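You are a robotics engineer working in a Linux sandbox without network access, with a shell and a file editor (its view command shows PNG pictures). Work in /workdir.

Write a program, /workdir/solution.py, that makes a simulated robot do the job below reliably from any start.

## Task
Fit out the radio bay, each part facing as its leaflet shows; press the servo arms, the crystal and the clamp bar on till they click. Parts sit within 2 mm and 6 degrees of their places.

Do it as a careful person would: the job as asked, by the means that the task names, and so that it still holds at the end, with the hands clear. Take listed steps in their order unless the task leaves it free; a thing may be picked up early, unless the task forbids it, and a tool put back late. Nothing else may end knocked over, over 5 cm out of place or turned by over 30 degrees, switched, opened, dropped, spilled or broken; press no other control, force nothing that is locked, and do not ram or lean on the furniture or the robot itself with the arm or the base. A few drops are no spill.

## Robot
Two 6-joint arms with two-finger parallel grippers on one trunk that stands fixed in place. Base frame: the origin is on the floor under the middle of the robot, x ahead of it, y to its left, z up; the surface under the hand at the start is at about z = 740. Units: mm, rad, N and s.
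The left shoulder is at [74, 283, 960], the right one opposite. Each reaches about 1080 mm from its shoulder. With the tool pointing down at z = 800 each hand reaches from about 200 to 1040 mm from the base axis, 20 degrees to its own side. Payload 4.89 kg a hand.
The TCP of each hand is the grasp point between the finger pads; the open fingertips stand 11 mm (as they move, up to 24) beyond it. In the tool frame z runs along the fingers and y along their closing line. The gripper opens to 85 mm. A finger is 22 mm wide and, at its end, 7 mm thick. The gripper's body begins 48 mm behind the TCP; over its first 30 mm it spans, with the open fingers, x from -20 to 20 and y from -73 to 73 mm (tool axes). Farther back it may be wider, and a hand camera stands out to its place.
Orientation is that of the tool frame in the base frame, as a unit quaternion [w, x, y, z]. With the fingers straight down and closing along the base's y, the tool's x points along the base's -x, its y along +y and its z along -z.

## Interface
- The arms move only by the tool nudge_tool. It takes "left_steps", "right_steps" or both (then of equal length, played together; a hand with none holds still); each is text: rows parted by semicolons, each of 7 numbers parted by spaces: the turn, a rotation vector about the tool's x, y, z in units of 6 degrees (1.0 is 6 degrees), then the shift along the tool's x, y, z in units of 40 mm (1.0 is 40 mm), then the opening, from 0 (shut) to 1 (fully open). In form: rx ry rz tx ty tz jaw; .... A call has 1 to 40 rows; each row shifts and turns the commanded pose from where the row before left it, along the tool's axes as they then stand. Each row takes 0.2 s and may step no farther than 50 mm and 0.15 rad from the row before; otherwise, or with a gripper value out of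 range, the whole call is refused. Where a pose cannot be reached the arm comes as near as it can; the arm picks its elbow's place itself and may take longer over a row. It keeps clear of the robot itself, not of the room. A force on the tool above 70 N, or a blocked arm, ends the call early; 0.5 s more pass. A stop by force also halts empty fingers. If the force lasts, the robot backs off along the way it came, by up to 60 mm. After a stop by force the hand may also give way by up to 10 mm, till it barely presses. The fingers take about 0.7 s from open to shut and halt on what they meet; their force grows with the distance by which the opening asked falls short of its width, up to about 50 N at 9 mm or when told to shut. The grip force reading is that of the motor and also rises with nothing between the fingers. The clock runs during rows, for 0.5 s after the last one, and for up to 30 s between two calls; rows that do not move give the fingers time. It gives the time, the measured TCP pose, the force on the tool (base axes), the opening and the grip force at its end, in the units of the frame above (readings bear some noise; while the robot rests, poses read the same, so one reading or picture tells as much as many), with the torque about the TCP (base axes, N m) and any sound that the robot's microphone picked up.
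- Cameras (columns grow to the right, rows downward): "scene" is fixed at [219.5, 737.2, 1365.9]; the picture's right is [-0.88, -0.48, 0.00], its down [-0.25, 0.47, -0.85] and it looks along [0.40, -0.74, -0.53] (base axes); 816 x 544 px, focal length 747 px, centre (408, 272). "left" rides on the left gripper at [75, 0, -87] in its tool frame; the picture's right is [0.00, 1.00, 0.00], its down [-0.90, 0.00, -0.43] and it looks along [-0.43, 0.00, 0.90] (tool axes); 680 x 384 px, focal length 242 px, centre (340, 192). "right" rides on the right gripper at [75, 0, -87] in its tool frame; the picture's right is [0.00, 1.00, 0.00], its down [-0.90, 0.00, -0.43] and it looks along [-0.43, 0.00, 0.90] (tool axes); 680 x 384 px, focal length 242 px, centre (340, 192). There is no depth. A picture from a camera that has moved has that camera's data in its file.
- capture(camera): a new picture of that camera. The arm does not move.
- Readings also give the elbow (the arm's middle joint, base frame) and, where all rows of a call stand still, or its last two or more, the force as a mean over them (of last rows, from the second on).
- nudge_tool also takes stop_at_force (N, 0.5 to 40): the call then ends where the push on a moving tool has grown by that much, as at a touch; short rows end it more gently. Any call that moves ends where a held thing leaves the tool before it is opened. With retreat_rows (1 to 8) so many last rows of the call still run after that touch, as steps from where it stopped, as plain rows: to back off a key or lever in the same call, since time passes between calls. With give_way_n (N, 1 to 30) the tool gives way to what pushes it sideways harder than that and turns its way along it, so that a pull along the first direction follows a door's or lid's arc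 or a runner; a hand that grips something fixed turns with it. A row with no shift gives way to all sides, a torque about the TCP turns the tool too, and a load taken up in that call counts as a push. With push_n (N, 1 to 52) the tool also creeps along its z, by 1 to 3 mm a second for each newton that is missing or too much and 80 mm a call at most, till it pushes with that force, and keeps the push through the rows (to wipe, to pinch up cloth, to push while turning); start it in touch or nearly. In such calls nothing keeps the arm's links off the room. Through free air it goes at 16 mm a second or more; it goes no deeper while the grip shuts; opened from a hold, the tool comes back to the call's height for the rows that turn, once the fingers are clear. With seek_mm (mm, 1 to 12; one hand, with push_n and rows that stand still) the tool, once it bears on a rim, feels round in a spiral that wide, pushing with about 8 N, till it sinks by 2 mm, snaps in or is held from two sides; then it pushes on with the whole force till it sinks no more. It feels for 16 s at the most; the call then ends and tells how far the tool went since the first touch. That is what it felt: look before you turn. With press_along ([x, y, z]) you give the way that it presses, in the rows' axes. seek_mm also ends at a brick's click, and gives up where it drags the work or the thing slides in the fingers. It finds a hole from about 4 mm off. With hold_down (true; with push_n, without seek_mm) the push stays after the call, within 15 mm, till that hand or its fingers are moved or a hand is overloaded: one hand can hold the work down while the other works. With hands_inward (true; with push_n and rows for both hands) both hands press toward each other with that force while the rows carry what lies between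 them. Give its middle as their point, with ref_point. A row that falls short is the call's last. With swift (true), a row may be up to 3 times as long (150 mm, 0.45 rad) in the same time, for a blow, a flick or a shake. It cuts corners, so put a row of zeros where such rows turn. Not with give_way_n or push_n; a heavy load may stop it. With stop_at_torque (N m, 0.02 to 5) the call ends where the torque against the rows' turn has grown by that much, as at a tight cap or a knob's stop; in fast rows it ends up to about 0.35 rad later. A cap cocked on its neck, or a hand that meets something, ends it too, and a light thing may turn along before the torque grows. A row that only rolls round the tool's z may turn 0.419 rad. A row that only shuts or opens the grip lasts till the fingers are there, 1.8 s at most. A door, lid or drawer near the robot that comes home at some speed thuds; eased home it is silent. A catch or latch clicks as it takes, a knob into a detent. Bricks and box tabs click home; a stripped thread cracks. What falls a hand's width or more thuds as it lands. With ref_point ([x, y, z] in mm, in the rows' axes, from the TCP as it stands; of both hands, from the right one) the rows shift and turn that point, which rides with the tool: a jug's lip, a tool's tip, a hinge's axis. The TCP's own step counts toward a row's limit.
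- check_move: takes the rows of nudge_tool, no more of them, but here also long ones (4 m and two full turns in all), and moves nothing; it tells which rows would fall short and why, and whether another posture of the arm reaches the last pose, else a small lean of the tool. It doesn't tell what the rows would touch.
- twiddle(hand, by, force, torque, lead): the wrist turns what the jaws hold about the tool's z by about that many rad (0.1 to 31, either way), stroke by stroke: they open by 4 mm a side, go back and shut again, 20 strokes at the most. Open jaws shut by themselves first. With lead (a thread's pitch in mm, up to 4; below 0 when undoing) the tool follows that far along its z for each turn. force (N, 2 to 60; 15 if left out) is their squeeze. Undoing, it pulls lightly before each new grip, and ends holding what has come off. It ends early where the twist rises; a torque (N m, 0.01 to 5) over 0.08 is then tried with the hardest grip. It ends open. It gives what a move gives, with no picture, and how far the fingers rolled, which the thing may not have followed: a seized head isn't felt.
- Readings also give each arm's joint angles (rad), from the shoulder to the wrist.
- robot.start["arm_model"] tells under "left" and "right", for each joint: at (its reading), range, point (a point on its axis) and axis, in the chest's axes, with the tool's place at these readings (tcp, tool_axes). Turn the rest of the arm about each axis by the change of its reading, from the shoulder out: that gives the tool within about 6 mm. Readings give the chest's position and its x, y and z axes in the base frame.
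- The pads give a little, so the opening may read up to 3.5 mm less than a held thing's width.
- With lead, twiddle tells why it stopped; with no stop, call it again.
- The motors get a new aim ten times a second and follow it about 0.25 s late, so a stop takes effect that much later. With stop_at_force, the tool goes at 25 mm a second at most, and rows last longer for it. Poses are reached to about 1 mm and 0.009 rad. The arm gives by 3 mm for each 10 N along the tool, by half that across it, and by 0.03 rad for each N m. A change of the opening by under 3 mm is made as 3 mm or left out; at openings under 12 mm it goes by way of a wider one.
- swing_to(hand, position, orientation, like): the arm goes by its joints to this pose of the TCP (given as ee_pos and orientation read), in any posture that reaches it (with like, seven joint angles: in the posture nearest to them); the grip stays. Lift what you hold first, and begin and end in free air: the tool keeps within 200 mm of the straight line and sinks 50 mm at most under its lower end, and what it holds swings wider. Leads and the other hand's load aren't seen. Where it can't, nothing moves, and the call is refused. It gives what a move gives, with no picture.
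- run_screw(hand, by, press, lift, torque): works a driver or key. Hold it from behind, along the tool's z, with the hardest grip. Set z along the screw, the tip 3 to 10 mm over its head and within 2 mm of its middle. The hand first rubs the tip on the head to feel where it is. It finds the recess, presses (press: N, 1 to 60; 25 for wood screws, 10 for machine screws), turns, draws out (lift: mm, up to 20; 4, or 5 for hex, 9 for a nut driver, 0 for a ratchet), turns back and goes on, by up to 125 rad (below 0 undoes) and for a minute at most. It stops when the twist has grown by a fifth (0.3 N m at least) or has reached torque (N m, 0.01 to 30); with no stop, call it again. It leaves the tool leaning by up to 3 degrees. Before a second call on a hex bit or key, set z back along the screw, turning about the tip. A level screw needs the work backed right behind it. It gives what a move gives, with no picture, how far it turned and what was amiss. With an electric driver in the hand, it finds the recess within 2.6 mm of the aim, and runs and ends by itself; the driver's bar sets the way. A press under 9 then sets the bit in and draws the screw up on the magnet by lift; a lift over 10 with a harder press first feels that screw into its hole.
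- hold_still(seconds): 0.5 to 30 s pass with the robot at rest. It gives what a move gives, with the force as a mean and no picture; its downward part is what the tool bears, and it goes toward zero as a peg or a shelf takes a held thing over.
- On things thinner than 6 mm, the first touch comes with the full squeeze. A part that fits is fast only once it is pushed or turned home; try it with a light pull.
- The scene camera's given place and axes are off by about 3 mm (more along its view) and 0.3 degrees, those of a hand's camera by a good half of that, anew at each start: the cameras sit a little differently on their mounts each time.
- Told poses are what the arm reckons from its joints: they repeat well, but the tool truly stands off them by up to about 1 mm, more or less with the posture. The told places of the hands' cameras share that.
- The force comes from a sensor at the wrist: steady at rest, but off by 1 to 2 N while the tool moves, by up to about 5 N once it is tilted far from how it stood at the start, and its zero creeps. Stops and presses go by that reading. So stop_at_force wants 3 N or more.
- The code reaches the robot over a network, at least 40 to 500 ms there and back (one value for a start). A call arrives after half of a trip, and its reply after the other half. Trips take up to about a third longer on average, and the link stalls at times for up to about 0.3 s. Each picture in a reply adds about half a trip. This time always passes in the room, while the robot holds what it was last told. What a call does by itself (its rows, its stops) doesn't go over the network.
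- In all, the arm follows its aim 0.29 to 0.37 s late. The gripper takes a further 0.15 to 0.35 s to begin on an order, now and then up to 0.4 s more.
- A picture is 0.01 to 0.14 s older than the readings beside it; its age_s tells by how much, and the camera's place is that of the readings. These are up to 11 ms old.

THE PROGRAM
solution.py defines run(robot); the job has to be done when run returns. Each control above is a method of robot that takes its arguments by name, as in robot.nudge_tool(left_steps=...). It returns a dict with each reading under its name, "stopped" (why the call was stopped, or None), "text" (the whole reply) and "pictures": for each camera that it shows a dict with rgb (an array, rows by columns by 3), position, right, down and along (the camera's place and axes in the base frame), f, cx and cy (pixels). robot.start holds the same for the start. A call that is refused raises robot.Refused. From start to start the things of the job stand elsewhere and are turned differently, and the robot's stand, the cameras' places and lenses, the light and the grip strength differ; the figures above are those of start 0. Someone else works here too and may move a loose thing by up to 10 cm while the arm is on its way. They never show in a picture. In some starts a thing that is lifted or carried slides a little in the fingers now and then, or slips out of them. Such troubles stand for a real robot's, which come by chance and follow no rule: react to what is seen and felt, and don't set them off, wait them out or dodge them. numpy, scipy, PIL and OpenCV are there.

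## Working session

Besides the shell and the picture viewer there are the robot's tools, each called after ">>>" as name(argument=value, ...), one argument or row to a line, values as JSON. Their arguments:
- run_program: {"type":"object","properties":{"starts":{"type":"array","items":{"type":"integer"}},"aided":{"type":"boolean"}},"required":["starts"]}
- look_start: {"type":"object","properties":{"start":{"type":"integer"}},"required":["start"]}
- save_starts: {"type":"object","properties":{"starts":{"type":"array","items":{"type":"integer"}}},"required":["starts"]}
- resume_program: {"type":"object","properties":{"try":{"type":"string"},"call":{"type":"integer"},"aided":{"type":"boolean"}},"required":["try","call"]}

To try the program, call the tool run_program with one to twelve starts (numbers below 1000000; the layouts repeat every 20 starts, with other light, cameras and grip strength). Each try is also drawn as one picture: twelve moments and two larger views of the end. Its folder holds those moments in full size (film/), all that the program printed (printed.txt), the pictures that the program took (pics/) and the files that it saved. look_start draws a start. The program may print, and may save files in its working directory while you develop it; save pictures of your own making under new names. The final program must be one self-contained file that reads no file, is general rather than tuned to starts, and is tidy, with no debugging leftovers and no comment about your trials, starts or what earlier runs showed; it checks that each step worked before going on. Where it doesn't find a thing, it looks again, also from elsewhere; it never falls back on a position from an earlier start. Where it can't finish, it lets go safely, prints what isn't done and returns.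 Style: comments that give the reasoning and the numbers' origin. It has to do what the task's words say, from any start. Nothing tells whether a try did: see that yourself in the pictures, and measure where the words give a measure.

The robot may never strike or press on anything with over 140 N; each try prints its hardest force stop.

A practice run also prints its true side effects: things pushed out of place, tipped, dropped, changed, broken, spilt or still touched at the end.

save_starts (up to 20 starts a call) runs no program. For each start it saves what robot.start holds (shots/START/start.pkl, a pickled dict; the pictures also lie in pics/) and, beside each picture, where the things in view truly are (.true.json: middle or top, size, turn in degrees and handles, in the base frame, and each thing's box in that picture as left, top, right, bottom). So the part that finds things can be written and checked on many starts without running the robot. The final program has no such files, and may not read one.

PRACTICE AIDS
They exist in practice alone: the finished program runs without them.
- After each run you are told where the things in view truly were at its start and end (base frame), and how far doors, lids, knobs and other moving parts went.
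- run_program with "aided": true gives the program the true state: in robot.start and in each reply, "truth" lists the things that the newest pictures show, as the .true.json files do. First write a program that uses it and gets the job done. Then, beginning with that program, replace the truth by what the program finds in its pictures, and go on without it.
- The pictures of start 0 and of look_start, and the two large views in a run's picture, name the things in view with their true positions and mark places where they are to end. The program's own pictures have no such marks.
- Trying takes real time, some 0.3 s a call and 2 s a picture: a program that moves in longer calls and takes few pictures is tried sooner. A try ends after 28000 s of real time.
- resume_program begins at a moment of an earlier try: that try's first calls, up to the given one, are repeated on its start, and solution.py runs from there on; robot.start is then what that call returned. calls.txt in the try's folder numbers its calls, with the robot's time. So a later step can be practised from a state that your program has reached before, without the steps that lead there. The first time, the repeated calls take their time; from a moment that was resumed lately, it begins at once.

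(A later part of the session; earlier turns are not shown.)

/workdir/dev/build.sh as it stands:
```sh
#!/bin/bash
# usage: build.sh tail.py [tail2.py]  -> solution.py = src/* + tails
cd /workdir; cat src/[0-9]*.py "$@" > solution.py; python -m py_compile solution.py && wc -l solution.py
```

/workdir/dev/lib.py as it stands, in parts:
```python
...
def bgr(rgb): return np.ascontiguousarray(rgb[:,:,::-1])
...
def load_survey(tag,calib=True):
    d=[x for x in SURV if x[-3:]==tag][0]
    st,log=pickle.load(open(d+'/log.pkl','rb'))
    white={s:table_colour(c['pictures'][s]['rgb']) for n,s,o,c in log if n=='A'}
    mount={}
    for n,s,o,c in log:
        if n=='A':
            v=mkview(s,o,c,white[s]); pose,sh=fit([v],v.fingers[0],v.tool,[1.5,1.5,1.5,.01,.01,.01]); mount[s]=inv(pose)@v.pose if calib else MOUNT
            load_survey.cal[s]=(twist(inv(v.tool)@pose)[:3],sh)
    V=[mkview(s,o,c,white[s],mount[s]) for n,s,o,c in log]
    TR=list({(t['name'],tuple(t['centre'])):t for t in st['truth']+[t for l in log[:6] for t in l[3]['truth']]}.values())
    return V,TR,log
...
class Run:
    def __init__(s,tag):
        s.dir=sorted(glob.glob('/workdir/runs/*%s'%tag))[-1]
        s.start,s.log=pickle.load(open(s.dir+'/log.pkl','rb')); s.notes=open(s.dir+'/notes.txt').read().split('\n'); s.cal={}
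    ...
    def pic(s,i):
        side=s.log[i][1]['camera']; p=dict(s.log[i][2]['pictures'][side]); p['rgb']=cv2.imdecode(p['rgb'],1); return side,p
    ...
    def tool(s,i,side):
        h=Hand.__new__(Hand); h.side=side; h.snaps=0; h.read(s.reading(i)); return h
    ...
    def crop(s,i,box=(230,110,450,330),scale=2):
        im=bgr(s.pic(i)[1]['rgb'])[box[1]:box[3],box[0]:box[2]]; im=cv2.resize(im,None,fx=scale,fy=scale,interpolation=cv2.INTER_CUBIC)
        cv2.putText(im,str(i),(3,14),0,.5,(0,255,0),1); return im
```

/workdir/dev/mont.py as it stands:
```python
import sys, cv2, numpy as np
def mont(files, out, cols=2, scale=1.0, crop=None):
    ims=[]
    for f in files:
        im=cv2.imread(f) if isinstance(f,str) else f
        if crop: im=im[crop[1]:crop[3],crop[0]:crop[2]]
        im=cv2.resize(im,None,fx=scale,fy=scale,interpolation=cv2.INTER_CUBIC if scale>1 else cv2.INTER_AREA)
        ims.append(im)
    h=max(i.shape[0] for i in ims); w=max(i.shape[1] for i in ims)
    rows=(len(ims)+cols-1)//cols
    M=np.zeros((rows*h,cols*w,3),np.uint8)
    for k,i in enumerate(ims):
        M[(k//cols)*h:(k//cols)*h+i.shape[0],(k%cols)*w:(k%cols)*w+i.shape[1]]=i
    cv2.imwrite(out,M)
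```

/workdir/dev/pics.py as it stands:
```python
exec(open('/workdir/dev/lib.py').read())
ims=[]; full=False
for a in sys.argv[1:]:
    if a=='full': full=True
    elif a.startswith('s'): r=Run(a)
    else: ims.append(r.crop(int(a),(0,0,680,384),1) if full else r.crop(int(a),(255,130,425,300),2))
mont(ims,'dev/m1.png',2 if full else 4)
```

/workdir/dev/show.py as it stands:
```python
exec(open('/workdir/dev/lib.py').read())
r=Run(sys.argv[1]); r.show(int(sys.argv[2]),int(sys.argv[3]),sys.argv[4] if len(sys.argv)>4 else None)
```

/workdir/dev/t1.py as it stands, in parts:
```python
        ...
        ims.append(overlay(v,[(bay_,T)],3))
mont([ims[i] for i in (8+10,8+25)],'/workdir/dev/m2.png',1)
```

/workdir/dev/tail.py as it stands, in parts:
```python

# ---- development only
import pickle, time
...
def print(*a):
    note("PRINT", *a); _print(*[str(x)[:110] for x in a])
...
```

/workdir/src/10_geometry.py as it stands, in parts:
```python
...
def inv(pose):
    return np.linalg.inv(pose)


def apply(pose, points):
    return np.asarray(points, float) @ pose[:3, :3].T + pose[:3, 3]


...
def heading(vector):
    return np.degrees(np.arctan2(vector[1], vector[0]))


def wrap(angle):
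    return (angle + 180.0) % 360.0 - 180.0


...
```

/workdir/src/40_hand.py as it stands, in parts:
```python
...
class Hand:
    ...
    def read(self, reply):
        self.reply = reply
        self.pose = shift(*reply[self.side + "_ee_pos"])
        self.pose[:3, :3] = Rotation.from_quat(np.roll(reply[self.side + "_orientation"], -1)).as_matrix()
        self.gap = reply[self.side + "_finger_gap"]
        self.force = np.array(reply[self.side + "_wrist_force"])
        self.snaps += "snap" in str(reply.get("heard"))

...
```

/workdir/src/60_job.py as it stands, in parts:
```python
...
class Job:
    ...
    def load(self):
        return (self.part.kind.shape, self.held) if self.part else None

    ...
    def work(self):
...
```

```bash
cd /workdir && python dev/show.py start202 85 170 "servo arm" 2>&1 | cut -c1-200
```

```text
85 l rows 4 {'stop_at_': 10, 'give_way': 2} -> [706.6 -17.5 825.1] F [-3.6  0.9  9.6] gap 11.5 
       #85 212s lowered 1.97 [-3.6  0.9  9.6]
86 l rows 4 {'push_n': 12} -> [706.6 -17.5 825. ] F [-4.3  1.8 13.5] gap 11.5 
       #86 214s pushed 12 [-4.3  1.8 13.5] 825.00 False
87 l rows 4 {'push_n': 17} -> [706.6 -17.5 825. ] F [-5.4  2.2 17.5] gap 11.5 
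       #87 216s pushed 17 [-5.4  2.2 17.5] 825.00 False
88 l rows 4 {'push_n': 22} -> [706.6 -17.6 824.9] F [-6.6  3.3 23.2] gap 11.5 
       #88 217s pushed 22 [-6.6  3.3 23.2] 824.90 False
89 l rows 1 {} -> [706.5 -17.5 825.2] F [0.8 0.7 1.5] gap 21.1 
90 l rows 4 {} -> [708.  -16.9 860.2] F [ 0.6  1.1 -0.1] gap 21.1 
91 l rows 1 {} -> [708.  -16.9 860.2] F [ 0.6  1.1 -0.3] gap 0.0 
92 l rows 3 {'stop_at_': 6} -> [706.6 -17.3 835.7] F [0.5 1.4 0.9] gap 0.0 
93 l rows 3 {'stop_at_': 5} -> [707.2 -17.6 831.6] F [0.3 0.6 1.4] gap 0.0  3 (left hand): the force on the tool changed by as much as was asked; the commanded pose now li
94 l rows 4 {'push_n': 20} -> [707.5 -17.7 830.7] F [-4.3  3.2 19.5] gap 0.0 
       #94 228s pushed 20 [-4.3  3.2 19.5] 830.70 False
95 l rows 4 {'push_n': 30} -> [707.5 -17.3 829.6] F [-7.3  5.2 31. ] gap 0.0 
       #95 229s HEARD snap
       #95 229s pushed 30 [-7.3  5.2 31. ] 829.60 True
96 l rows 4 {} -> [707.1 -17.5 860.4] F [0.4 0.6 0.1] gap 0.0 
97 l rows 1 {} -> [707.1 -17.5 860.4] F [0.2 0.8 0.1] gap 60.7 
98 look l true [706.0, -17.0, 802.0] yaw -90.0 tilt 0 intool [-0.21  0.75 58.41]
       #98 233s bay [0.79] 0.92 [-0.18 -0.48  0.09 -0.07 -0.01 -0.  ]
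       #98 233s place servo arm 0.55 [-0.01 -0.27  0.26  0.23  0.08 -2.53]
       #98 233s plan servo arm left True 23.40 [536.48 137.88 759.9 ] [-0. -0. -1.] [0. 0. 0.]
99 l rows 30 {} -> [536.9 138.5 859.5] F [ 0.3 -0.4  0.6] gap 23.7 
100 look l true [536.0, 138.0, 765.0] yaw -90.0 tilt 0 intool [-0.9   0.12 94.5 ]
       #100 241s sight servo arm [0.62 0.58] [-0.3  -1.34 -0.    0.    0.    0.26]
101 l rows 3 {'stop_at_': 8} -> [535.  138.3 821.2] F [0.4 1.3 0.7] gap 23.7 
102 look l true [536.0, 138.0, 765.0] yaw -90.0 tilt 0 intool [ 0.55  0.41 56.21]
       #102 244s sight servo arm [0.58 0.54] [-0.03 -0.01  0.    0.    0.    0.14]
103 l rows 4 {'stop_at_': 6} -> [535.1 138.2 786.9] F [0.5 0.6 0.5] gap 23.7 
104 l rows 1 {} -> [535.3 138.1 786.7] F [0.2 1.3 1.2] gap 11.5 
105 look l true [536.0, 138.0, 765.0] yaw -90.0 tilt 0 intool [ 0.74  0.19 21.7 ]
       #105 249s held [0.03 0.02] [ 0.6  -0.19  0.03] [-0.03 -0.06  0.42] [ 6.04 -0.12 10.03] [ 0.12 35.69 -0.41]
106 l rows 4 {} -> [535.3 138.  801.3] F [0.7 1.2 0.2] gap 11.5 
107 l rows 32 {} -> [688.6 -63.2 861.3] F [1.1 0.6 0.3] gap 11.1 
108 look l true [687.0, -64.0, 840.0] yaw 81.0 tilt 1 intool [ 1.3  -0.54 21.33]
       #108 258s held [0.01 0.01] [-0.26 -0.01 -0.01] [-0.    0.08 -0.13] [-1.35  0.07 11.7 ] [-0.06 37.11  0.21]
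       #108 258s bay [0.74] 0.86 [-0.22 -0.14  0.15  0.21 -0.04 -0.1 ]
109 l rows 3 {'stop_at_': 6} -> [687.9 -63.2 833.6] F [0.7 0.8 0.7] gap 11.1 
110 look l true [686.0, -64.0, 812.0] yaw 81.0 tilt 1 intool [ 1.59 -0.52 21.63]
       #110 261s held [0.00 0.01] [-0.06 -0.03 -0.  ] [-0.    0.01 -0.12] [ 2.68 -0.09 15.94] [ 0.07 34.17 -0.23]
       #110 261s bay [0.66] 0.70 [0.16 0.33 0.03 0.02 0.11 0.05]
111 l rows 3 {'stop_at_': 6} -> [688.  -63.3 830.4] F [0.8 0.8 0.8] gap 11.1 
112 l rows 4 {'stop_at_': 10, 'give_way': 2} -> [688.8 -63.1 824.1] F [0.8 1.  2.5] gap 11.1  4 (left hand): the force on the tool changed by as much as was asked; the commanded pose now li
       #112 265s lowered 0.69 [0.8 1.  2.5]
113 l rows 4 {'push_n': 12} -> [689.3 -63.3 823.9] F [-1.   2.4 12.4] gap 11.1 
       #113 266s pushed 12 [-1.   2.4 12.4] 823.90 False
114 l rows 4 {'push_n': 17} -> [689.4 -63.3 824. ] F [-1.1  1.1 15.9] gap 11.1 
       #114 268s pushed 17 [-1.1  1.1 15.9] 824.00 False
115 l rows 4 {'push_n': 22} -> [689.5 -63.4 823.8] F [-2.3  1.7 21.9] gap 11.1 
       #115 269s pushed 22 [-2.3  1.7 21.9] 823.80 False
116 l rows 1 {} -> [689.5 -63.4 824.1] F [0.8 1.1 0.4] gap 21.1 
117 l rows 4 {} -> [688.8 -62.6 859.6] F [0.5 1.3 0.3] gap 21.1 
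118 l rows 1 {} -> [688.9 -62.7 859.7] F [0.7 1.4 0.3] gap 0.0 
119 l rows 3 {'stop_at_': 6} -> [688.5 -64.1 836.3] F [0.7 1.  0.5] gap 0.0 
120 l rows 4 {'stop_at_': 5} -> [688.5 -64.  831.7] F [0.6 1.1 1.2] gap 0.0  4 (left hand): the force on the tool changed by as much as was asked; the commanded pose now li
121 l rows 4 {'push_n': 20} -> [689.  -64.5 830.9] F [-3.1  4.1 19. ] gap 0.0 
       #121 280s pushed 20 [-3.1  4.1 19. ] 830.90 False
122 l rows 4 {'push_n': 30} -> [688.7 -64.2 830. ] F [-5.7  5.6 29.9] gap 0.0 
       #122 282s HEARD snap
       #122 282s pushed 30 [-5.7  5.6 29.9] 830.00 True
123 l rows 4 {} -> [688.6 -62.9 858.7] F [-0.2  1.2  0.5] gap 0.0 
124 l rows 1 {} -> [688.7 -63.  858.7] F [ 0.7  1.4 -0.3] gap 59.9 
125 look l true [688.0, -63.0, 802.0] yaw 81.0 tilt 0 intool [-0.1   0.13 56.7 ]
       #125 285s bay [0.71] 0.87 [-0.09 -0.04 -0.29 -0.03 -0.04  0.01]
       #125 285s place servo arm 0.36 [-0.02 -0.08  0.25 -0.01 -0.11 -9.97]
       #125 285s PRINT servo arm: the servo arm isn't home
126 l rows 3 {} -> [689.  -63.3 878.9] F [0.7 0.9 0.6] gap 59.9 
127 l rows 12 {} -> [471.1 240.5 983.3] F [1.2 0.5 1. ] gap 85.1 
128 look l true [536.0, 103.0, 765.0] yaw -90.0 tilt 0 intool [ -65.88 -135.93  218.99]
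129 l rows 9 {} -> [730.3 240.9 986.3] F [0.2 0.7 0.4] gap 85.1 
130 look l true [706.0, -17.0, 802.0] yaw -90.0 tilt 0 intool [  23.27 -258.36  183.78]
131 l rows 11 {} -> [ 560.5  184.1 1000.3] F [ 1.6  1.5 -1.2] gap 85.1 
132 look l true [536.0, 103.0, 765.0] yaw -90.0 tilt 0 intool [155.6  -80.67 178.4 ]
133 l rows 11 {} -> [ 449.3  449.3 1049.7] F [1.1 0.7 1.2] gap 85.1 
134 r rows 10 {} -> [ 469.5 -169.7  984.7] F [ 0.2 -0.5  0.1] gap 84.7 
135 look r true [688.0, -63.0, 802.0] yaw 81.0 tilt 0 intool [-218.77  106.12  182.71]
136 r rows 9 {} -> [ 730.  -169.6  984.4] F [ 0.3 -0.2  0. ] gap 84.7 
137 look r true [688.0, -63.0, 802.0] yaw 81.0 tilt 0 intool [ 41.36 107.58 181.97]
138 r rows 10 {} -> [ 559.6 -114.9 1000.1] F [ 2.  -0.9 -1. ] gap 84.7 
139 look r true [688.0, -63.0, 802.0] yaw 81.0 tilt 0 intool [  8.32  51.7  235.97]
       #139 309s survey [[servo arm [536.00 103.00 760.00] [0.00 0.00 1.00]] [clamp bar [535.00 9.00 758.00] [0.00 0.00 1.00]] [receiver [565.00 -141.00 740.00] [0.00 0.00 1.00]
       #139 309s plan servo arm right True 23.40 [535.79 102.83 759.9 ] [-0. -0. -1.] [0. 0. 0.]
140 r rows 26 {} -> [535.8 103.5 859.8] F [-0.5 -0.1  0. ] gap 23.7 
141 look r true [536.0, 103.0, 765.0] yaw -90.0 tilt 0 intool [ 0.2  0.5 94.8]
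       #141 345s sight servo arm [0.60 0.55] [-0.47 -1.23 -0.    0.   -0.   -0.15]
142 r rows 3 {'stop_at_': 8} -> [534.2 103.4 821.5] F [ 0.6 -0.1  0.3] gap 23.7 
143 look r true [536.0, 103.0, 765.0] yaw -90.0 tilt 0 intool [ 1.8  0.4 56.5]
       #143 348s sight servo arm [0.45 0.39 0.44 0.25] [ 0.05  0.06 -0.    0.    0.    0.18]
144 r rows 4 {'stop_at_': 6} -> [534.9 103.7 786.6] F [ 0.1 -0.2  0.2] gap 23.7 
145 r rows 1 {} -> [534.9 103.8 786.8] F [ 0.4 -0.4  0.3] gap 11.5 
146 look r true [536.0, 103.0, 765.0] yaw -90.0 tilt 1 intool [ 1.1  0.8 21.8]
       #146 354s held [0.03 0.03] [ 0.71 -0.15  0.04] [-0.02 -0.06  0.52] [ 2.71  0.03 14.06] [-0.   32.94 -0.  ]
147 r rows 4 {} -> [534.7 103.4 801.4] F [ 0.5  0.  -0.5] gap 11.5 
148 r rows 27 {} -> [689.4 -62.9 861.7] F [0.  0.1 0. ] gap 11.5 
149 look r true [689.0, -63.0, 840.0] yaw 82.0 tilt 2 intool [ 0.06 -0.09 21.7 ]
       #149 362s held [0.01 0.13] [ 0.03 -0.46 -0.01] [-0.03 -0.   -2.65] [13.    0.52 13.8 ] [-0.28 34.45  1.06]
       #149 362s bay [0.72] 0.85 [ 0.09 -0.33 -0.75  0.02 -0.15 -0.16]
150 r rows 7 {'stop_at_': 6} -> [677.  -63.8 849. ] F [ 1.8 -0.9 -0.5] gap 11.5 
151 look r true [689.0, -63.0, 830.0] yaw 85.0 tilt 34 intool [ 0.4   0.11 22.48]
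       #151 365s held [0.02 0.29] [0.21 0.07 0.01] [-0.01 -0.04  0.09] [13.32  0.14 -5.55] [-0.03 34.62  0.13]
       #151 365s bay [0.78] 0.75 [-0.28  0.89  0.36  0.43  0.35  0.21]
152 r rows 7 {'stop_at_': 6} -> [666.5 -64.7 841.4] F [ 1.5 -2.5 -1.4] gap 11.5 
153 r rows 4 {'stop_at_': 10, 'give_way': 2} -> [666.2 -65.2 832.4] F [ 1.7 -2.4 -1.5] gap 11.1 
       #153 370s lowered -1.98 [ 1.7 -2.4 -1.5]
154 r rows 4 {'push_n': 12} -> [665.3 -65.  831.7] F [ 2.2 -3.1 14.7] gap 11.1 
       #154 371s pushed 12 [ 2.2 -3.1 14.7] 831.70 False
155 r rows 4 {'push_n': 17} -> [665.3 -65.  831.5] F [ 2.1 -3.  16.7] gap 11.1 
       #155 373s pushed 17 [ 2.1 -3.  16.7] 831.50 False
156 r rows 4 {'push_n': 22} -> [665.5 -64.9 831. ] F [ 2.9 -3.  23.1] gap 11.1 
       #156 375s pushed 22 [ 2.9 -3.  23.1] 831.00 False
157 r rows 1 {} -> [665.9 -65.  831.3] F [ 1.5 -2.7 -1.6] gap 21.1 
158 r rows 8 {} -> [473.8 -79.3 907.7] F [ 2.  -2.1 -2. ] gap 21.1 
159 r rows 1 {} -> [473.8 -79.3 907.7] F [ 2.3 -2.  -2. ] gap 0.0 
160 r rows 8 {'stop_at_': 6} -> [660.4 -66.4 825. ] F [ 2.2 -2.1 -0.7] gap 0.0  7 (right hand): the force on the tool changed by as much as was asked; the commanded pose now l
       #160 390s PRINT servo arm: the right hand was stopped: stopped in row 7 (right hand): the force on the tool changed by as much as was asked; the commanded pose now lies o
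161 r rows 8 {} -> [470.1 -80.  899.8] F [ 1.6 -1.4 -2.4] gap 0.0 
       #161 393s PRINT servo arm: no clear way for the right hand
162 r rows 3 {} -> [450.7 -81.2 906.8] F [ 2.1 -2.1 -2.1] gap 85.1 
       #162 394s PRINT servo arm: no clear way for the right hand
163 r rows 3 {} -> [431.4 -82.  913.8] F [ 1.8 -1.7 -1.8] gap 85.1 
       #163 396s PRINT servo arm: no clear way for the right hand
164 r rows 3 {} -> [411.6 -83.3 921.1] F [ 1.7 -1.3 -1.7] gap 85.1 
       #164 397s PRINT servo arm: no clear way for the right hand
165 r rows 3 {} -> [392.5 -84.3 928.8] F [ 2.1 -2.5 -1.8] gap 85.1 
       #165 398s PRINT servo arm: no clear way for the right hand
166 r rows 3 {} -> [373.3 -85.5 936.2] F [ 2.3 -1.7 -2.3] gap 85.1 
       #166 400s PRINT servo arm: no clear way for the right hand
167 r rows 3 {} -> [354.2 -86.9 943.3] F [ 1.9 -2.  -1.8] gap 85.1 
```

```bash
cd /workdir && python dev/pics.py start202 102 105 108 110 125 146 149 151 start204 start207 && python dev/pics.py start202 102 105 108 110 125 146 149 151
```

```text
(no output)
```

View /workdir/dev/m1.png

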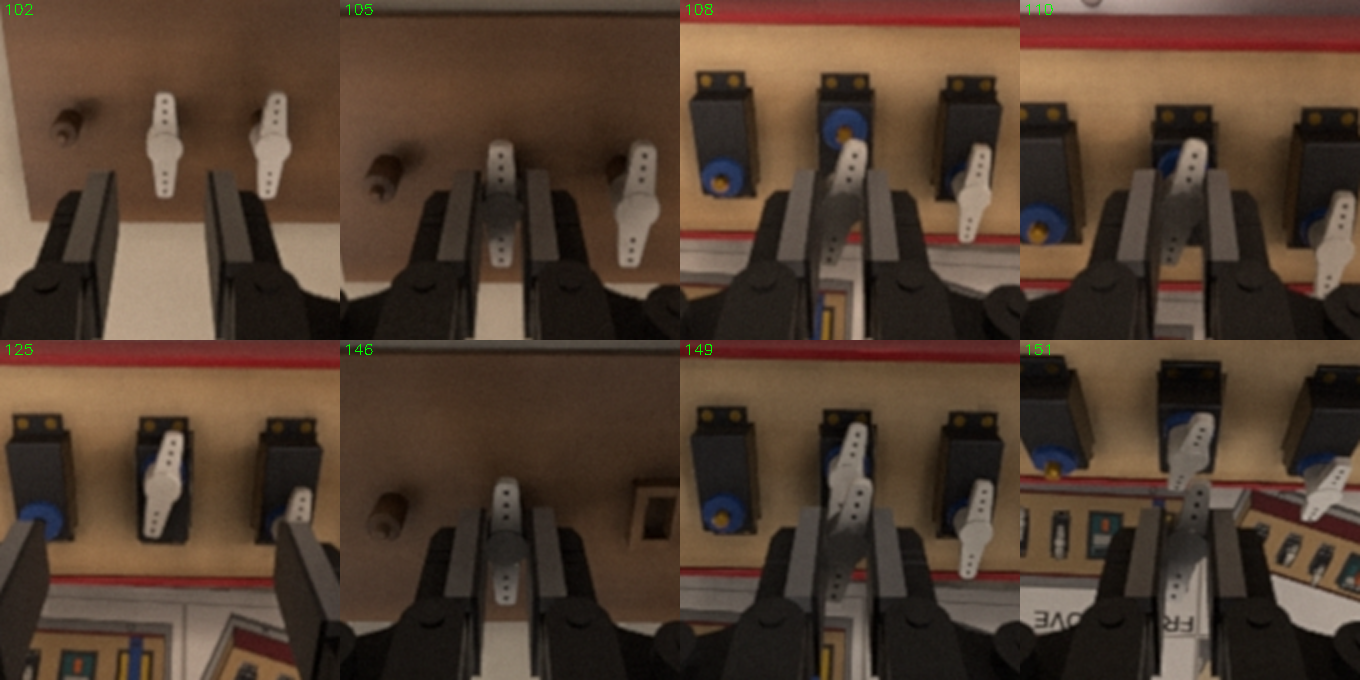

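```bash
cd /workdir && cat > dev/t14.py <<'E'
exec(open('/workdir/dev/lib.py').read())
NM={'servo':'standard servo','receiver':'radio receiver','pack':'receiver pack','crystal':'receiver crystal','servo arm':'servo arm','clamp bar':'clamp bar'}
for tag in sys.argv[1:]:
    r=Run(tag); print(tag); kind=None; line=''
    for l in r.notes:
        w=l.split()
        if len(w)<3: continue
        i=int(w[0][1:])
        if w[2]=='plan':
            if line: print('  ',line)
            kind=l.split(' plan ')[1].split(' left')[0].split(' right')[0]; line=''; first=None
        if w[2]=='held':
            side=r.log[i][1]['camera']; h=r.tool(i,side)
            ts=[t for t in r.log[i][2]['truth'] if t['name']==NM[kind]]
            if not ts: line+=' -'; continue
            t=min(ts,key=lambda t:np.linalg.norm(t['centre']-h.pose[:3,3]))
            p=np.r_[apply(inv(h.pose),t['centre']),wrap(t['yaw']-heading(h.pose[:3,1])),t['tilt'],h.gap]
            if first is None: first=p; line='%s #%d g%.1f'%(kind,i,h.gap)
            else:
                d=p-first; d[3]=wrap(d[3])
                if np.abs(d[:3]).max()>1.4 or abs(d[3])>1.5 or (abs(d[4])>1.5 and first[4]<20) or abs(d[5])>.2: line+=' #%d[%.1f %.1f %.1f y%.0f t%.0f g%.1f]'%(i,*d)
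                else: line+=' .'
    print('  ',line)
E
python dev/t14.py start202 start203 start204 start205 start206 start207 start208 start209 start210 | grep -v ' \. \.$' | cut -c1-220
```

```text
start202
   servo arm #105 g11.5 #108[0.6 -0.7 -0.4 y-13 t1 g-0.4] #110[0.9 -0.7 -0.1 y-13 t1 g-0.4]
   servo arm #146 g11.5 #149[-1.0 -0.9 -0.1 y-12 t1 g0.0] #151[-0.7 -0.7 0.7 y-10 t33 g0.0]
start203
   servo #21 g20.0 #25[0.9 1.4 -0.1 y1 t1 g0.0] .
   servo #59 g20.0 . #64[-0.7 -1.4 -0.8 y-0 t1 g0.0]
   servo arm #104 g11.6 #107[-0.1 -2.2 0.1 y0 t1 g0.0] #109[-0.9 -1.7 0.2 y0 t1 g0.0]
   receiver #152 g30.0 #155[-0.0 -0.1 2.4 y-1 t0 g0.0] #157[0.1 0.1 2.7 y-0 t1 g0.0]
   crystal #170 g13.5 #174[0.2 -0.4 0.3 y-152 t0 g0.0]
   crystal #207 g13.5 #211[-0.6 0.6 0.2 y-89 t-89 g0.0]
   pack #250 g28.9 #253[-0.5 -1.8 0.8 y0 t1 g0.0] .
start204
   servo #60 g54.1 .
   servo arm #95 g11.5 #98[-0.5 0.1 0.3 y1 t30 g0.0] #100[-0.2 0.2 0.5 y1 t30 g0.0]
   servo arm #139 g11.5 #142[-0.3 0.1 0.8 y0 t34 g0.0] #144[0.5 -0.3 0.3 y1 t33 g0.0]
start205
   crystal #165 g13.7 #169[-0.4 -0.4 1.0 y2 t0 g0.0]
   crystal #181 g13.7 #185[0.3 0.1 0.5 y-88 t-88 g0.0]
   crystal #196 g13.7 #199[0.2 -1.0 0.5 y0 t31 g0.0] .
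   crystal #225 g7.2 #229[-0.1 0.8 -0.5 y2 t-78 g-0.4]
   crystal #240 g13.7 . #245[-0.0 0.8 1.0 y-1 t33 g0.0]
   
start206
   crystal #155 g13.5 #159[0.5 0.1 -0.1 y-23 t-90 g0.0]
start207
   servo #21 g20.1 . #26[-0.1 0.2 1.5 y-0 t0 g0.0] #32[-0.4 0.2 2.1 y0 t0 g0.0] #34[-0.0 0.0 2.3 y0 t0 g0.0] #40[-0.3 0.2 7.5 y-0 t7 g-2.4] #44[0.2 -0.5 7.5 y-0 t6 g-2.4]
   servo #87 g20.1 #90[0.1 0.4 3.2 y0 t1 g0.0] #92[0.3 0.2 3.5 y0 t0 g0.0]
   servo arm #124 g11.5 #127[-0.2 0.0 0.4 y11 t4 g-0.3] #129[-0.0 0.3 -0.3 y11 t3 g-0.3]
   servo arm #159 g11.5 . . . . #176[-0.6 -0.1 -0.9 y12 t1 g-0.3]
   servo arm #327 g11.5 . #332[-0.1 -0.1 0.1 y-1 t20 g0.0]
   servo arm #394 g11.5 . . . . . #415[-0.6 -0.2 0.1 y0 t28 g0.0]
start208
   crystal #171 g13.7 #175[-0.5 0.4 0.3 y-20 t0 g0.0]
   crystal #186 g13.7 #190[-0.6 -0.5 -0.5 y-91 t-89 g0.0]
   pack #223 g28.8 . #228[0.7 0.7 0.5 y-1 t2 g0.0]
   clamp bar #242 g13.9 . . #253[-0.1 0.8 1.5 y0 t0 g0.0] #255[0.5 1.0 1.6 y0 t1 g0.0]
start209
   crystal #171 g14.0 #175[-0.2 -0.2 -0.2 y-46 t-66 g0.0]
   crystal #186 g13.6 . #191[-0.7 0.5 0.6 y-0 t33 g0.0] #197[2.6 0.3 -0.9 y-3 t58 g0.0] #199[2.7 0.1 -1.2 y-1 t21 g0.0]
   pack #212 g28.8 . #217[-0.2 -0.2 0.6 y-1 t2 g0.0]
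   clamp bar #230 g14.0 . #235[-0.9 -0.2 -0.5 y0 t2 g0.0]
start210
   crystal #156 g13.5 #160[0.2 0.3 0.7 y55 t0 g0.0]
   crystal #171 g13.5 #175[0.3 -1.1 0.3 y-93 t-90 g0.0]
   crystal #186 g13.5 #189[-0.5 -0.3 0.6 y1 t32 g0.0] #191[-0.1 -0.1 0.5 y1 t32 g0.0]
```

```bash
cd /workdir && cat > dev/t15.py <<'E'
exec(open('/workdir/dev/lib.py').read())
NM={'servo':'standard servo','receiver':'radio receiver','pack':'receiver pack','crystal':'receiver crystal','servo arm':'servo arm','clamp bar':'clamp bar'}
D=[]
for tag in sys.argv[1:]:
    r=Run(tag); kind=None
    for l in r.notes:
        w=l.split()
        if len(w)<3: continue
        i=int(w[0][1:])
        if w[2]=='plan':
            kind=l.split(' plan ')[1].split(' left')[0].split(' right')[0]; final='True' in l; n=0
        if w[2]=='held': D.append((tag,kind,final,n,i)); n+=1
pickle.dump(D,open('dev/heldlist.pkl','wb'))
for k in NM: print(k,len([d for d in D if d[1]==k]))
def sheet(kind,n,name,box,cols,scale,mx):
    ims=[]; rs={}
    for tag,k,final,nn,i in D:
        if k==kind and nn==n and final:
            if tag not in rs: rs={tag:Run(tag)}; c=0
            c+=1
            if c<=mx:
                im=rs[tag].crop(i,box,scale); cv2.putText(im,tag[5:],(40,14),0,.5,(0,255,0),1); ims.append(im)
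    mont(ims,name,cols)
sheet('servo arm',1,'dev/m1.png',(310,185,370,275),9,2.6,3)
sheet('crystal',1,'dev/m2.png',(305,175,375,275),6,3,2)
E
python dev/t15.py start202 start203 start204 start205 start206 start207 start208 start209 start210
```

```text
servo 90
receiver 18
pack 12
crystal 45
servo arm 100
clamp bar 14
```

View /workdir/dev/m1.png

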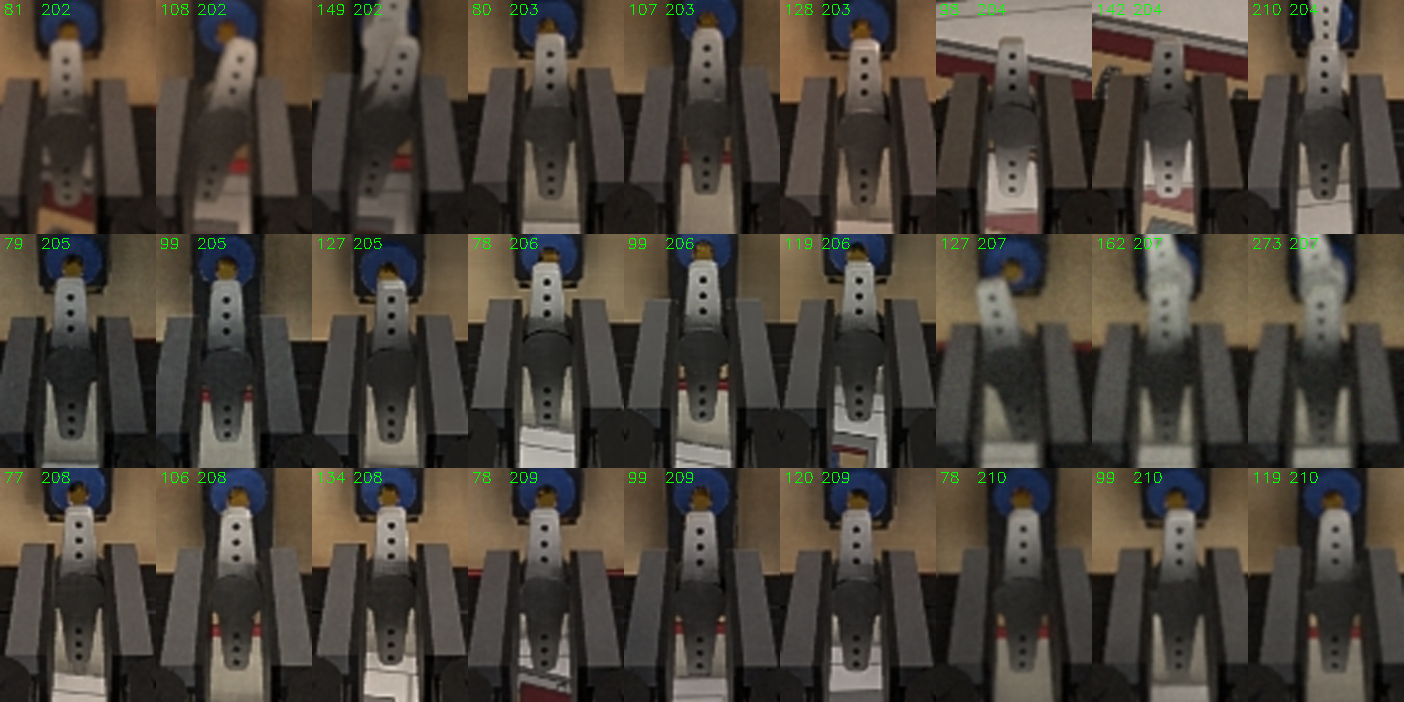

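View /workdir/dev/m2.png

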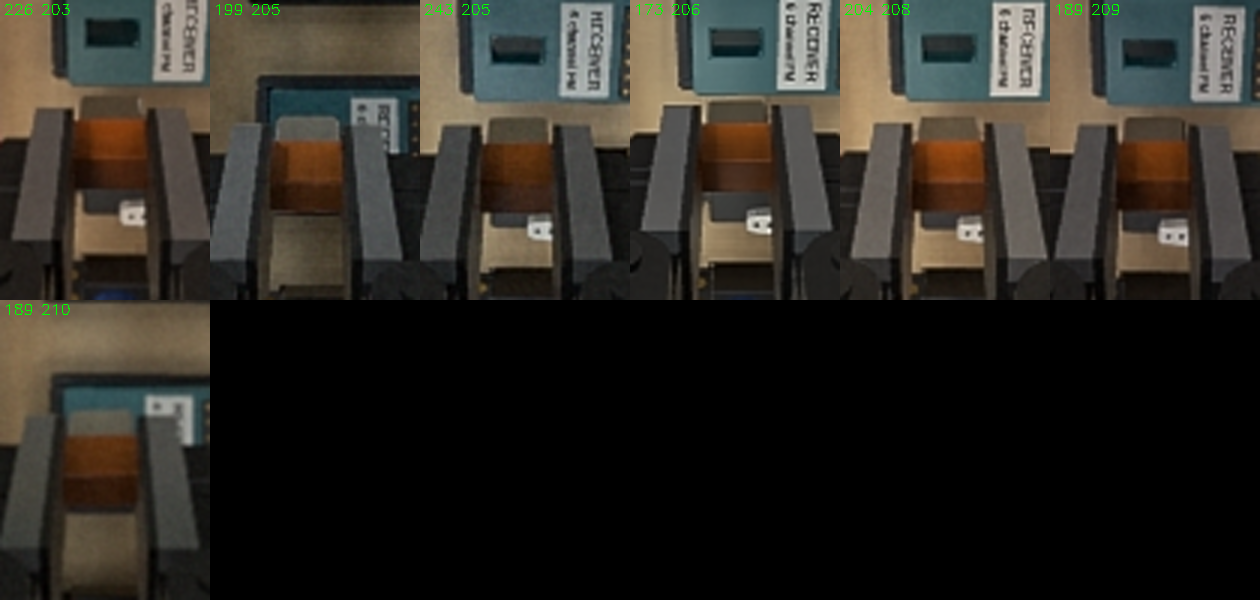

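```bash
cd /workdir && python dev/show.py start203 163 200 "crystal" 2>&1 | cut -c1-170; for t in 202 203 204 205 206 207 208 209 210; do echo $t $(grep -c HEARD runs/012_start$t/notes.txt) $(grep HEARD runs/012_start$t/notes.txt | grep -v snap | cut -c1-60); done
```

```text
163 look r true [783.0, -217.0, 743.0] yaw 135.0 tilt 90 intool [-117.38 -281.26  111.64]
       #163 356s bay [0.81] 0.95 [ 0.06 -0.2   0.07 -0.11 -0.06 -0.04]
       #163 356s place receiver 0.71 [-0.1  -0.14  0.19 -0.86  0.05  0.23]
       #163 356s plan crystal right False 25.20 [ 774.28 -208.63  743.55] [-0.  0. -1.] [ 471.93 -171.94  743.55]
164 r rows 11 {} -> [ 784.5 -219.9  859.8] F [ 0.2  0.8 -0.4] gap 24.8 
165 look r true [783.0, -217.0, 743.0] yaw 135.0 tilt 90 intool [  3.36   0.39 116.8 ]
       #165 361s sight crystal [0.67 0.35] [-0.    0.07  0.26 -0.36 -0.    0.  ]
166 r rows 4 {'stop_at_': 8} -> [ 785.7 -219.9  801.8] F [1.1 0.  0.1] gap 24.8 
167 look r true [783.0, -217.0, 743.0] yaw 135.0 tilt 90 intool [ 3.98 -0.1  58.8 ]
       #167 366s sight crystal [0.68 0.36] [-0.    0.09  0.18  0.12 -0.    0.  ]
168 r rows 4 {'stop_at_': 6} -> [ 786.  -219.9  766.4] F [0.4 1.  0.3] gap 24.8 
169 r rows 1 {} -> [ 786.  -219.9  766.5] F [0.4 0.9 0.4] gap 13.5 
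170 look r true [783.0, -217.0, 744.0] yaw 158.0 tilt 90 intool [ 4.16  0.05 22.5 ]
       #170 371s held [0.34 0.22] [-0.29 -0.13 -0.01] [-0.   -0.02 -0.02] [ 10.85  -0.61 -14.04] [-0.02 -1.29  0.05]
171 r rows 4 {} -> [ 785.9 -219.9  781.5] F [0.3 0.3 0. ] gap 13.5 
172 r rows 12 {} -> [ 482.7 -181.8  861.5] F [1.  0.4 0.1] gap 13.5 
173 r rows 5 {'stop_at_': 6} -> [ 483.5 -181.8  780.8] F [-0.1  0.1  0.4] gap 13.5 
174 look r true [480.0, -179.0, 758.0] yaw 5.0 tilt 90 intool [ 4.36 -0.37 22.82]
       #174 381s held [0.46 0.25] [-0.   -0.01  0.  ] [-0.01  0.02  0.01] [ 11.05  -0.42 -13.04] [-0.02 -4.24  0.03]
175 r rows 3 {'stop_at_': 6} -> [ 483.3 -181.8  770.4] F [0.5 0.6 0.7] gap 13.5 
176 r rows 3 {'stop_at_': 4} -> [ 483.5 -181.6  766.4] F [0.5 0.  0.3] gap 13.5  3 (right hand): the force on the tool changed by as much as was asked; the commanded pose
177 r rows 1 {} -> [ 482.9 -182.3  766.9] F [0.8 0.  0.4] gap 23.2 
178 r rows 5 {} -> [ 483.2 -181.7  860.1] F [0.5 0.5 0.6] gap 23.2 
       #178 389s plan crystal right False 25.20 [ 471.93 -171.94  743.55] [-0.5   0.5  -0.71] [380.  60. 740.]
179 r rows 9 {} -> [ 558.6 -257.6  858.8] F [ 1.8  0.7 -0.8] gap 26.5 
180 look r true [480.0, -180.0, 743.0] yaw 135.0 tilt 90 intool [ -3.65   0.2  159.99]
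       #180 392s sight crystal [0.76 0.39] [ 0.    1.78 -0.34  3.75 -0.    0.  ]
181 r rows 5 {'stop_at_': 8} -> [ 507.5 -210.1  789.4] F [ 1.8  1.5 -0.3] gap 26.5 
182 look r true [435.0, -254.0, 743.0] yaw 151.0 tilt 90 intool [-22.03 -83.55  43.25]
       #182 398s sight crystal [0.39 0.18 -0.15 0.23] [ 0.   -0.48 -0.   -1.55 -0.    0.  ]
183 r rows 4 {'stop_at_': 6} -> [ 491.6 -190.5  764.7] F [1.2 1.  0.5] gap 26.5 
184 r rows 1 {} -> [ 491.4 -191.5  764.7] F [ 0.  -0.9  2.6] gap 0.0 
185 look r true [435.0, -254.0, 743.0] yaw 151.0 tilt 90 intool [-20.45 -83.87  10.26]
       #185 404s PRINT crystal: the crystal isn't in the fingers as it should be
186 r rows 6 {} -> [ 554.5 -260.   858.5] F [ 1.   1.3 -0.9] gap 0.0 
187 r rows 12 {} -> [ 470.6 -170.4  984.8] F [0.1 0.7 0.4] gap 85.3 
188 look r true [435.0, -254.0, 743.0] yaw 151.0 tilt 90 intool [ 34.78 -84.22 241.7 ]
189 r rows 9 {} -> [ 730.  -170.   983.9] F [-0.3  0.5  0.2] gap 85.3 
190 look r true [435.0, -254.0, 743.0] yaw 151.0 tilt 90 intool [294.18 -85.66 241.32]
191 r rows 10 {} -> [ 559.9 -114.7  999.8] F [-0.9 -0.3 -0.8] gap 85.3 
192 look r true [435.0, -254.0, 743.0] yaw 151.0 tilt 90 intool [ 249.66 -138.91  139.01]
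193 r rows 11 {} -> [ 450.4 -450.1 1050.1] F [0.1 0.7 0. ] gap 85.3 
194 l rows 8 {} -> [469.3 239.4 985.4] F [0.  0.4 0.9] gap 84.8 
195 look l true [435.0, -254.0, 743.0] yaw 151.0 tilt 90 intool [  31.84 -494.5   240.49]
196 l rows 9 {} -> [730.1 240.9 984.7] F [-0.1  0.3  0.5] gap 84.8 
197 look l true [435.0, -254.0, 743.0] yaw 151.0 tilt 90 intool [ 292.63 -497.04  240.3 ]
198 l rows 11 {} -> [ 559.6  184.7 1000.2] F [0.2 0.  0. ] gap 84.8 
199 look l true [435.0, -254.0, 743.0] yaw 151.0 tilt 90 intool [ 251.05 -437.5   140.38]
       #199 430s survey [[clamp bar [528.00 -52.00 758.00] [0.00 0.00 1.00]] [pack [383.00 -65.00 740.00] [0.00 0.00 1.00]] [crystal [426.00 -247.00 744.00] [-1.00 -0.00 
       #199 430s plan crystal right False 20.20 [ 425.53 -247.43  743.55] [-0.6   0.38 -0.71] [380.  80. 740.]
202 2
203 5
204 1
205 3
206 5
207 1
208 5
209 5
210 3
```

```bash
cd /workdir && cp solution.py dev/solution_012.py && sed -n '120,132p' runs/012_start202/calls.txt | cut -c1-150 && cat > solution.py <<'E'
import numpy as np
def run(robot):
    def n(rows,**k):
        r=robot.nudge_tool(left_steps=rows,**k); print(np.round(r['left_ee_pos'],1),r['left_wrist_force'],r['left_torque'],r['left_finger_gap'],r['stopped'],r.get('heard')); return r
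    def look():
        r=robot.capture(camera='left'); print([(t['name'][-5:],t['centre'],t['yaw']) for t in r['truth'] if 'servo' in t['name'] and t['centre'][2]>770])
    j=23.4/85
    n('0 0 0 0 0 0 %f'%j); n('0 0 0 0 0 0.43 %f;0 0 0 0 0 0.43 %f'%(j,j),stop_at_force=6); n('0 0 0 0 0 0 0'); look()
    n('0 0 -0.8 0 0 0 0;0 0 0 0 0 0 0;0 0 0 0 0 0 0'); look()
    n('0 0 -0.8 0 0 0 0;0 0 0 0 0 0 0;0 0 0 0 0 0 0'); look()
    n('0 0 0 0 0 0 %f'%j); n('0 0 0 0 0 -0.8 %f'%j); look()
E
```

```text
120 276.9 s nudge_tool
121 278.6 s nudge_tool
122 280.2 s nudge_tool
123 281.8 s nudge_tool
124 283.5 s nudge_tool
125 285.3 s nudge_tool
126 285.4 s capture
127 287.3 s nudge_tool
128 290.6 s nudge_tool
129 290.7 s capture
130 293.4 s nudge_tool
131 293.5 s capture
132 296.7 s nudge_tool
```

>>> resume_program(
  try="012_start202",
  call=126,
  aided=true,
)

```text
start 202: the program ran to its end; ended at 297 s after 11 calls; force stops 0; side effects: none; picture: runs/013_start202/film.png
truly, at the start (base frame, mm): radio bay middle [695.0, -6.0, 781.0], turned -87.0 degrees; standard servo middle [434.0, 196.0, 762.0], turned -119.0 degrees; standard servo middle [409.0, 19.0, 762.0], turned 36.0 degrees; standard servo middle [448.0, 306.0, 762.0], turned -32.0 degrees; radio receiver middle [566.0, -141.0, 750.0], turned -107.0 degrees; receiver pack middle [469.0, -85.0, 754.0], turned -146.0 degrees; servo arm middle [536.0, 173.0, 765.0], turned -90.0 degrees; servo arm middle [536.0, 138.0, 765.0], turned -90.0 degrees; servo arm middle [536.0, 103.0, 765.0], turned -90.0 degrees; receiver crystal middle [635.0, 277.0, 743.0], turned -2.0 degrees; clamp bar middle [535.0, 8.0, 762.0], turned -90.0 degrees; green scrap tray middle [600.0, -360.0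, 757.0], turned -90.0 degrees; spinner cone middle [640.0, -590.0, 894.0], turned -90.0 degrees; broken propeller middle [640.0, -583.0, 859.0], turned -90.0 degrees; drive plate middle [640.0, -590.0, 850.0], turned -90.0 degrees; small parts board middle [536.0, 90.0, 752.0], turned -90.0 degrees
truly, at the end (base frame, mm): radio bay middle [695.0, -6.0, 781.0], turned -87.0 degrees; standard servo middle [696.0, -18.0, 779.0], turned -87.0 degrees; standard servo middle [700.0, -108.0, 779.0], turned -86.0 degrees; standard servo middle [698.0, -63.0, 779.0], turned 94.0 degrees; radio receiver middle [566.0, -141.0, 750.0], turned -107.0 degrees; receiver pack middle [469.0, -85.0, 754.0], turned -146.0 degrees; servo arm middle [706.0, -17.0, 802.0], turned -90.0 degrees; servo arm middle [688.0, -63.0, 802.0], turned 82.0 degrees; servo arm middle [536.0, 103.0, 765.0], turned -90.0 degrees; receiver crystal middle [635.0, 277.0, 743.0], turned -2.0 degrees; clamp bar middle [535.0, 8.0, 762.0], turned -90.0 degrees; leaflet middle [874.0, 19.0, 873.0], turned -90.0 degrees; small parts board middle [536.0, 90.0, 752.0], turned -90.0 degrees; broken propeller middle [640.0, -583.0, 859.0], turned -90.0 degrees; green scrap tray middle [600.0, -360.0, 757.0], turned -90.0 degrees; motor test stand middle [640.0, -590.0, 818.0], turned -90.0 degrees
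[688.8 -63.3 858.7] [0.6, 1.2, -0.2] [-0.16, 0.06, 0.0] 23.3 None None
[688.8 -63.4 824.6] [0.7, 0.5, 0.7] [-0.06, 0.07, 0.0] 23.3 None None
[688.6 -63.4 824.7] [0.2, 0.6, 1.1] [-0.02, 0.1, -0.02] 11.1 None None
[('servo', [696.0, -18.0, 779.0], -87.0), ('servo', [700.0, -108.0, 779.0], -86.0), ('servo', [698.0, -63.0, 779.0], 94.0), ('o arm', [706.0, -17.0, 802.0], -90.0), ('o arm', [688.0, -63.0, 802.0], 82.0)]
[688.5 -63.4 824.7] [0.5, 1.1, 0.9] [-0.11, 0.08, -0.35] 11.1 None None
[('servo', [696.0, -18.0, 779.0], -87.0), ('servo', [700.0, -108.0, 779.0], -86.0), ('servo', [698.0, -63.0, 779.0], 94.0), ('o arm', [706.0, -17.0, 802.0], -90.0), ('o arm', [688.0, -63.0, 802.0], 87.0)]
[688.5 -63.4 824.7] [-0.7, 1.2, 0.9] [-0.12, -0.08, -0.58] 11.5 None None
[('servo', [696.0, -18.0, 779.0], -87.0), ('servo', [700.0, -108.0, 779.0], -86.0), ('servo', [698.0, -63.0, 779.0], 94.0), ('o arm', [706.0, -17.0, 802.0], -90.0), ('o arm', [688.0, -63.0, 802.0], 89.0)]
[688.4 -63.3 824.7] [0.5, 1.2, 0.2] [-0.15, 0.07, 0.04] 23.3 None None
[688.4 -63.4 856.1] [0.7, 1.5, -0.1] [-0.2, 0.11, -0.02] 23.3 None None
[('servo', [696.0, -18.0, 779.0], -87.0), ('servo', [700.0, -108.0, 779.0], -86.0), ('servo', [698.0, -63.0, 779.0], 94.0), ('o arm', [706.0, -17.0, 802.0], -90.0), ('o arm', [688.0, -63.0, 802.0], 82.0)]
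```

```bash
cd /workdir && dev/build.sh dev/tail.py && cat > dev/snap.py <<'E'
# replays a run with its own solution.py and saves the job's state at each picture
import sys,glob,pickle,cv2,numpy as np
for tag in sys.argv[1:]:
    d=sorted(glob.glob('/workdir/runs/*%s'%tag)); d=[x for x in d if glob.glob(x+'/log.pkl')][-1]
    G={'__name__':'__main__'}; exec(open(d+'/solution.py').read().split('# ---- development only')[0],G); G['note']=lambda *a:None; G['print']=lambda *a:None
    start,log=pickle.load(open(d+'/log.pkl','rb')); S={}
    names={id(v):k for k,v in G.items() if isinstance(v,(G['Shape'],G['Kind']))}
    class R:
        Refused=KeyError
        def __init__(s): s.start=start; s.i=-1
        def __getattr__(s,name):
            def call(**kw):
                s.i+=1; n,k,r=log[s.i]; assert n==name,(s.i,n,name); r=dict(r)
                if name=='capture':
                    r['pictures']={k:dict(p,rgb=cv2.imdecode(p['rgb'],1)) for k,p in r['pictures'].items()}
                    j=job; m=j.move
                    S[s.i]=dict(by=sys._getframe(2).f_code.co_name,bay=j.bay,found=[p.found for p in j.places],loose=[(names[id(p.kind)],p.pose.copy()) for p in j.loose],
                      fixtures=[(names[id(a)],b) for a,b in j.fixtures],part=j.loose.index(j.part) if j.part in j.loose else None,held=None if j.held is None else j.held.copy(),
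                      move=m and dict(grasp=m.grasp,gap=m.gap,goal=m.goal,final=m.final,width=m.hold.width),mount=j.hand.mount,white=j.hand.white)
                return r
            return call
    r=R(); job=G['Job'](r)
    try: job.work()
    except Exception as e: print(tag,repr(e)[:100])
    print(tag,len(S),r.i,len(log),flush=True); pickle.dump(S,open(d+'/snap.pkl','wb'))
E
export OMP_NUM_THREADS=1 OPENBLAS_NUM_THREADS=1
(timeout 3000 python dev/snap.py start202 start203 start204 start205 start206 > /tmp/a.txt 2>&1 &  timeout 3000 python dev/snap.py start208 start209 start210 start207 > /tmp/b.txt 2>&1; wait); cat /tmp/a.txt /tmp/b.txt
```

```text
1472 solution.py
Still running in the background as job /tmp/bash_jobs.1000/c53ee1de9f58 (pid 3530).
```

```bash
cd /workdir && cat /tmp/a.txt /tmp/b.txt && cat > /tmp/p.py <<'E'
exec(open('/workdir/dev/lib.py').read())
ims=[]
for tag in ('start206','start208','start209'):
    r=Run(tag)
    ids=[int(l.split()[0][1:]) for l in r.notes if ' sight pack' in l or 'place pack' in l]
    ims+=[r.crop(ids[1],(270,120,410,260),3), r.crop(ids[-1],(270,120,410,260),3)]
r=Run('start206'); ims.append(r.crop(5,(0,0,680,384),1.2))
mont(ims[:6],'dev/m1.png',3)
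import glob; print(glob.glob('/workdir/runs/00[2-8]*/*.png'))
cv2.imwrite('dev/m2.png',cv2.resize(bgr(r.pic(5)[1]['rgb']),None,fx=2,fy=2,interpolation=cv2.INTER_CUBIC))
E
python /tmp/p.py
```

```text
start202 47 167 168
start203 83 281 283
start204 285 695 697
start205 188 499 501
start206 70 229 231
start208 78 264 266
start209 78 243 245
start210 175 449 451
start207 191 502 504Traceback (most recent call last):
  File "/tmp/p.py", line 7, in <module>
    r=Run('start206'); ims.append(r.crop(5,(0,0,680,384),1.2))
                                  ~~~~~~^^^^^^^^^^^^^^^^^^^^^
  File "<string>", line 90, in crop
  File "<string>", line 64, in pic
KeyError: 'camera'
```

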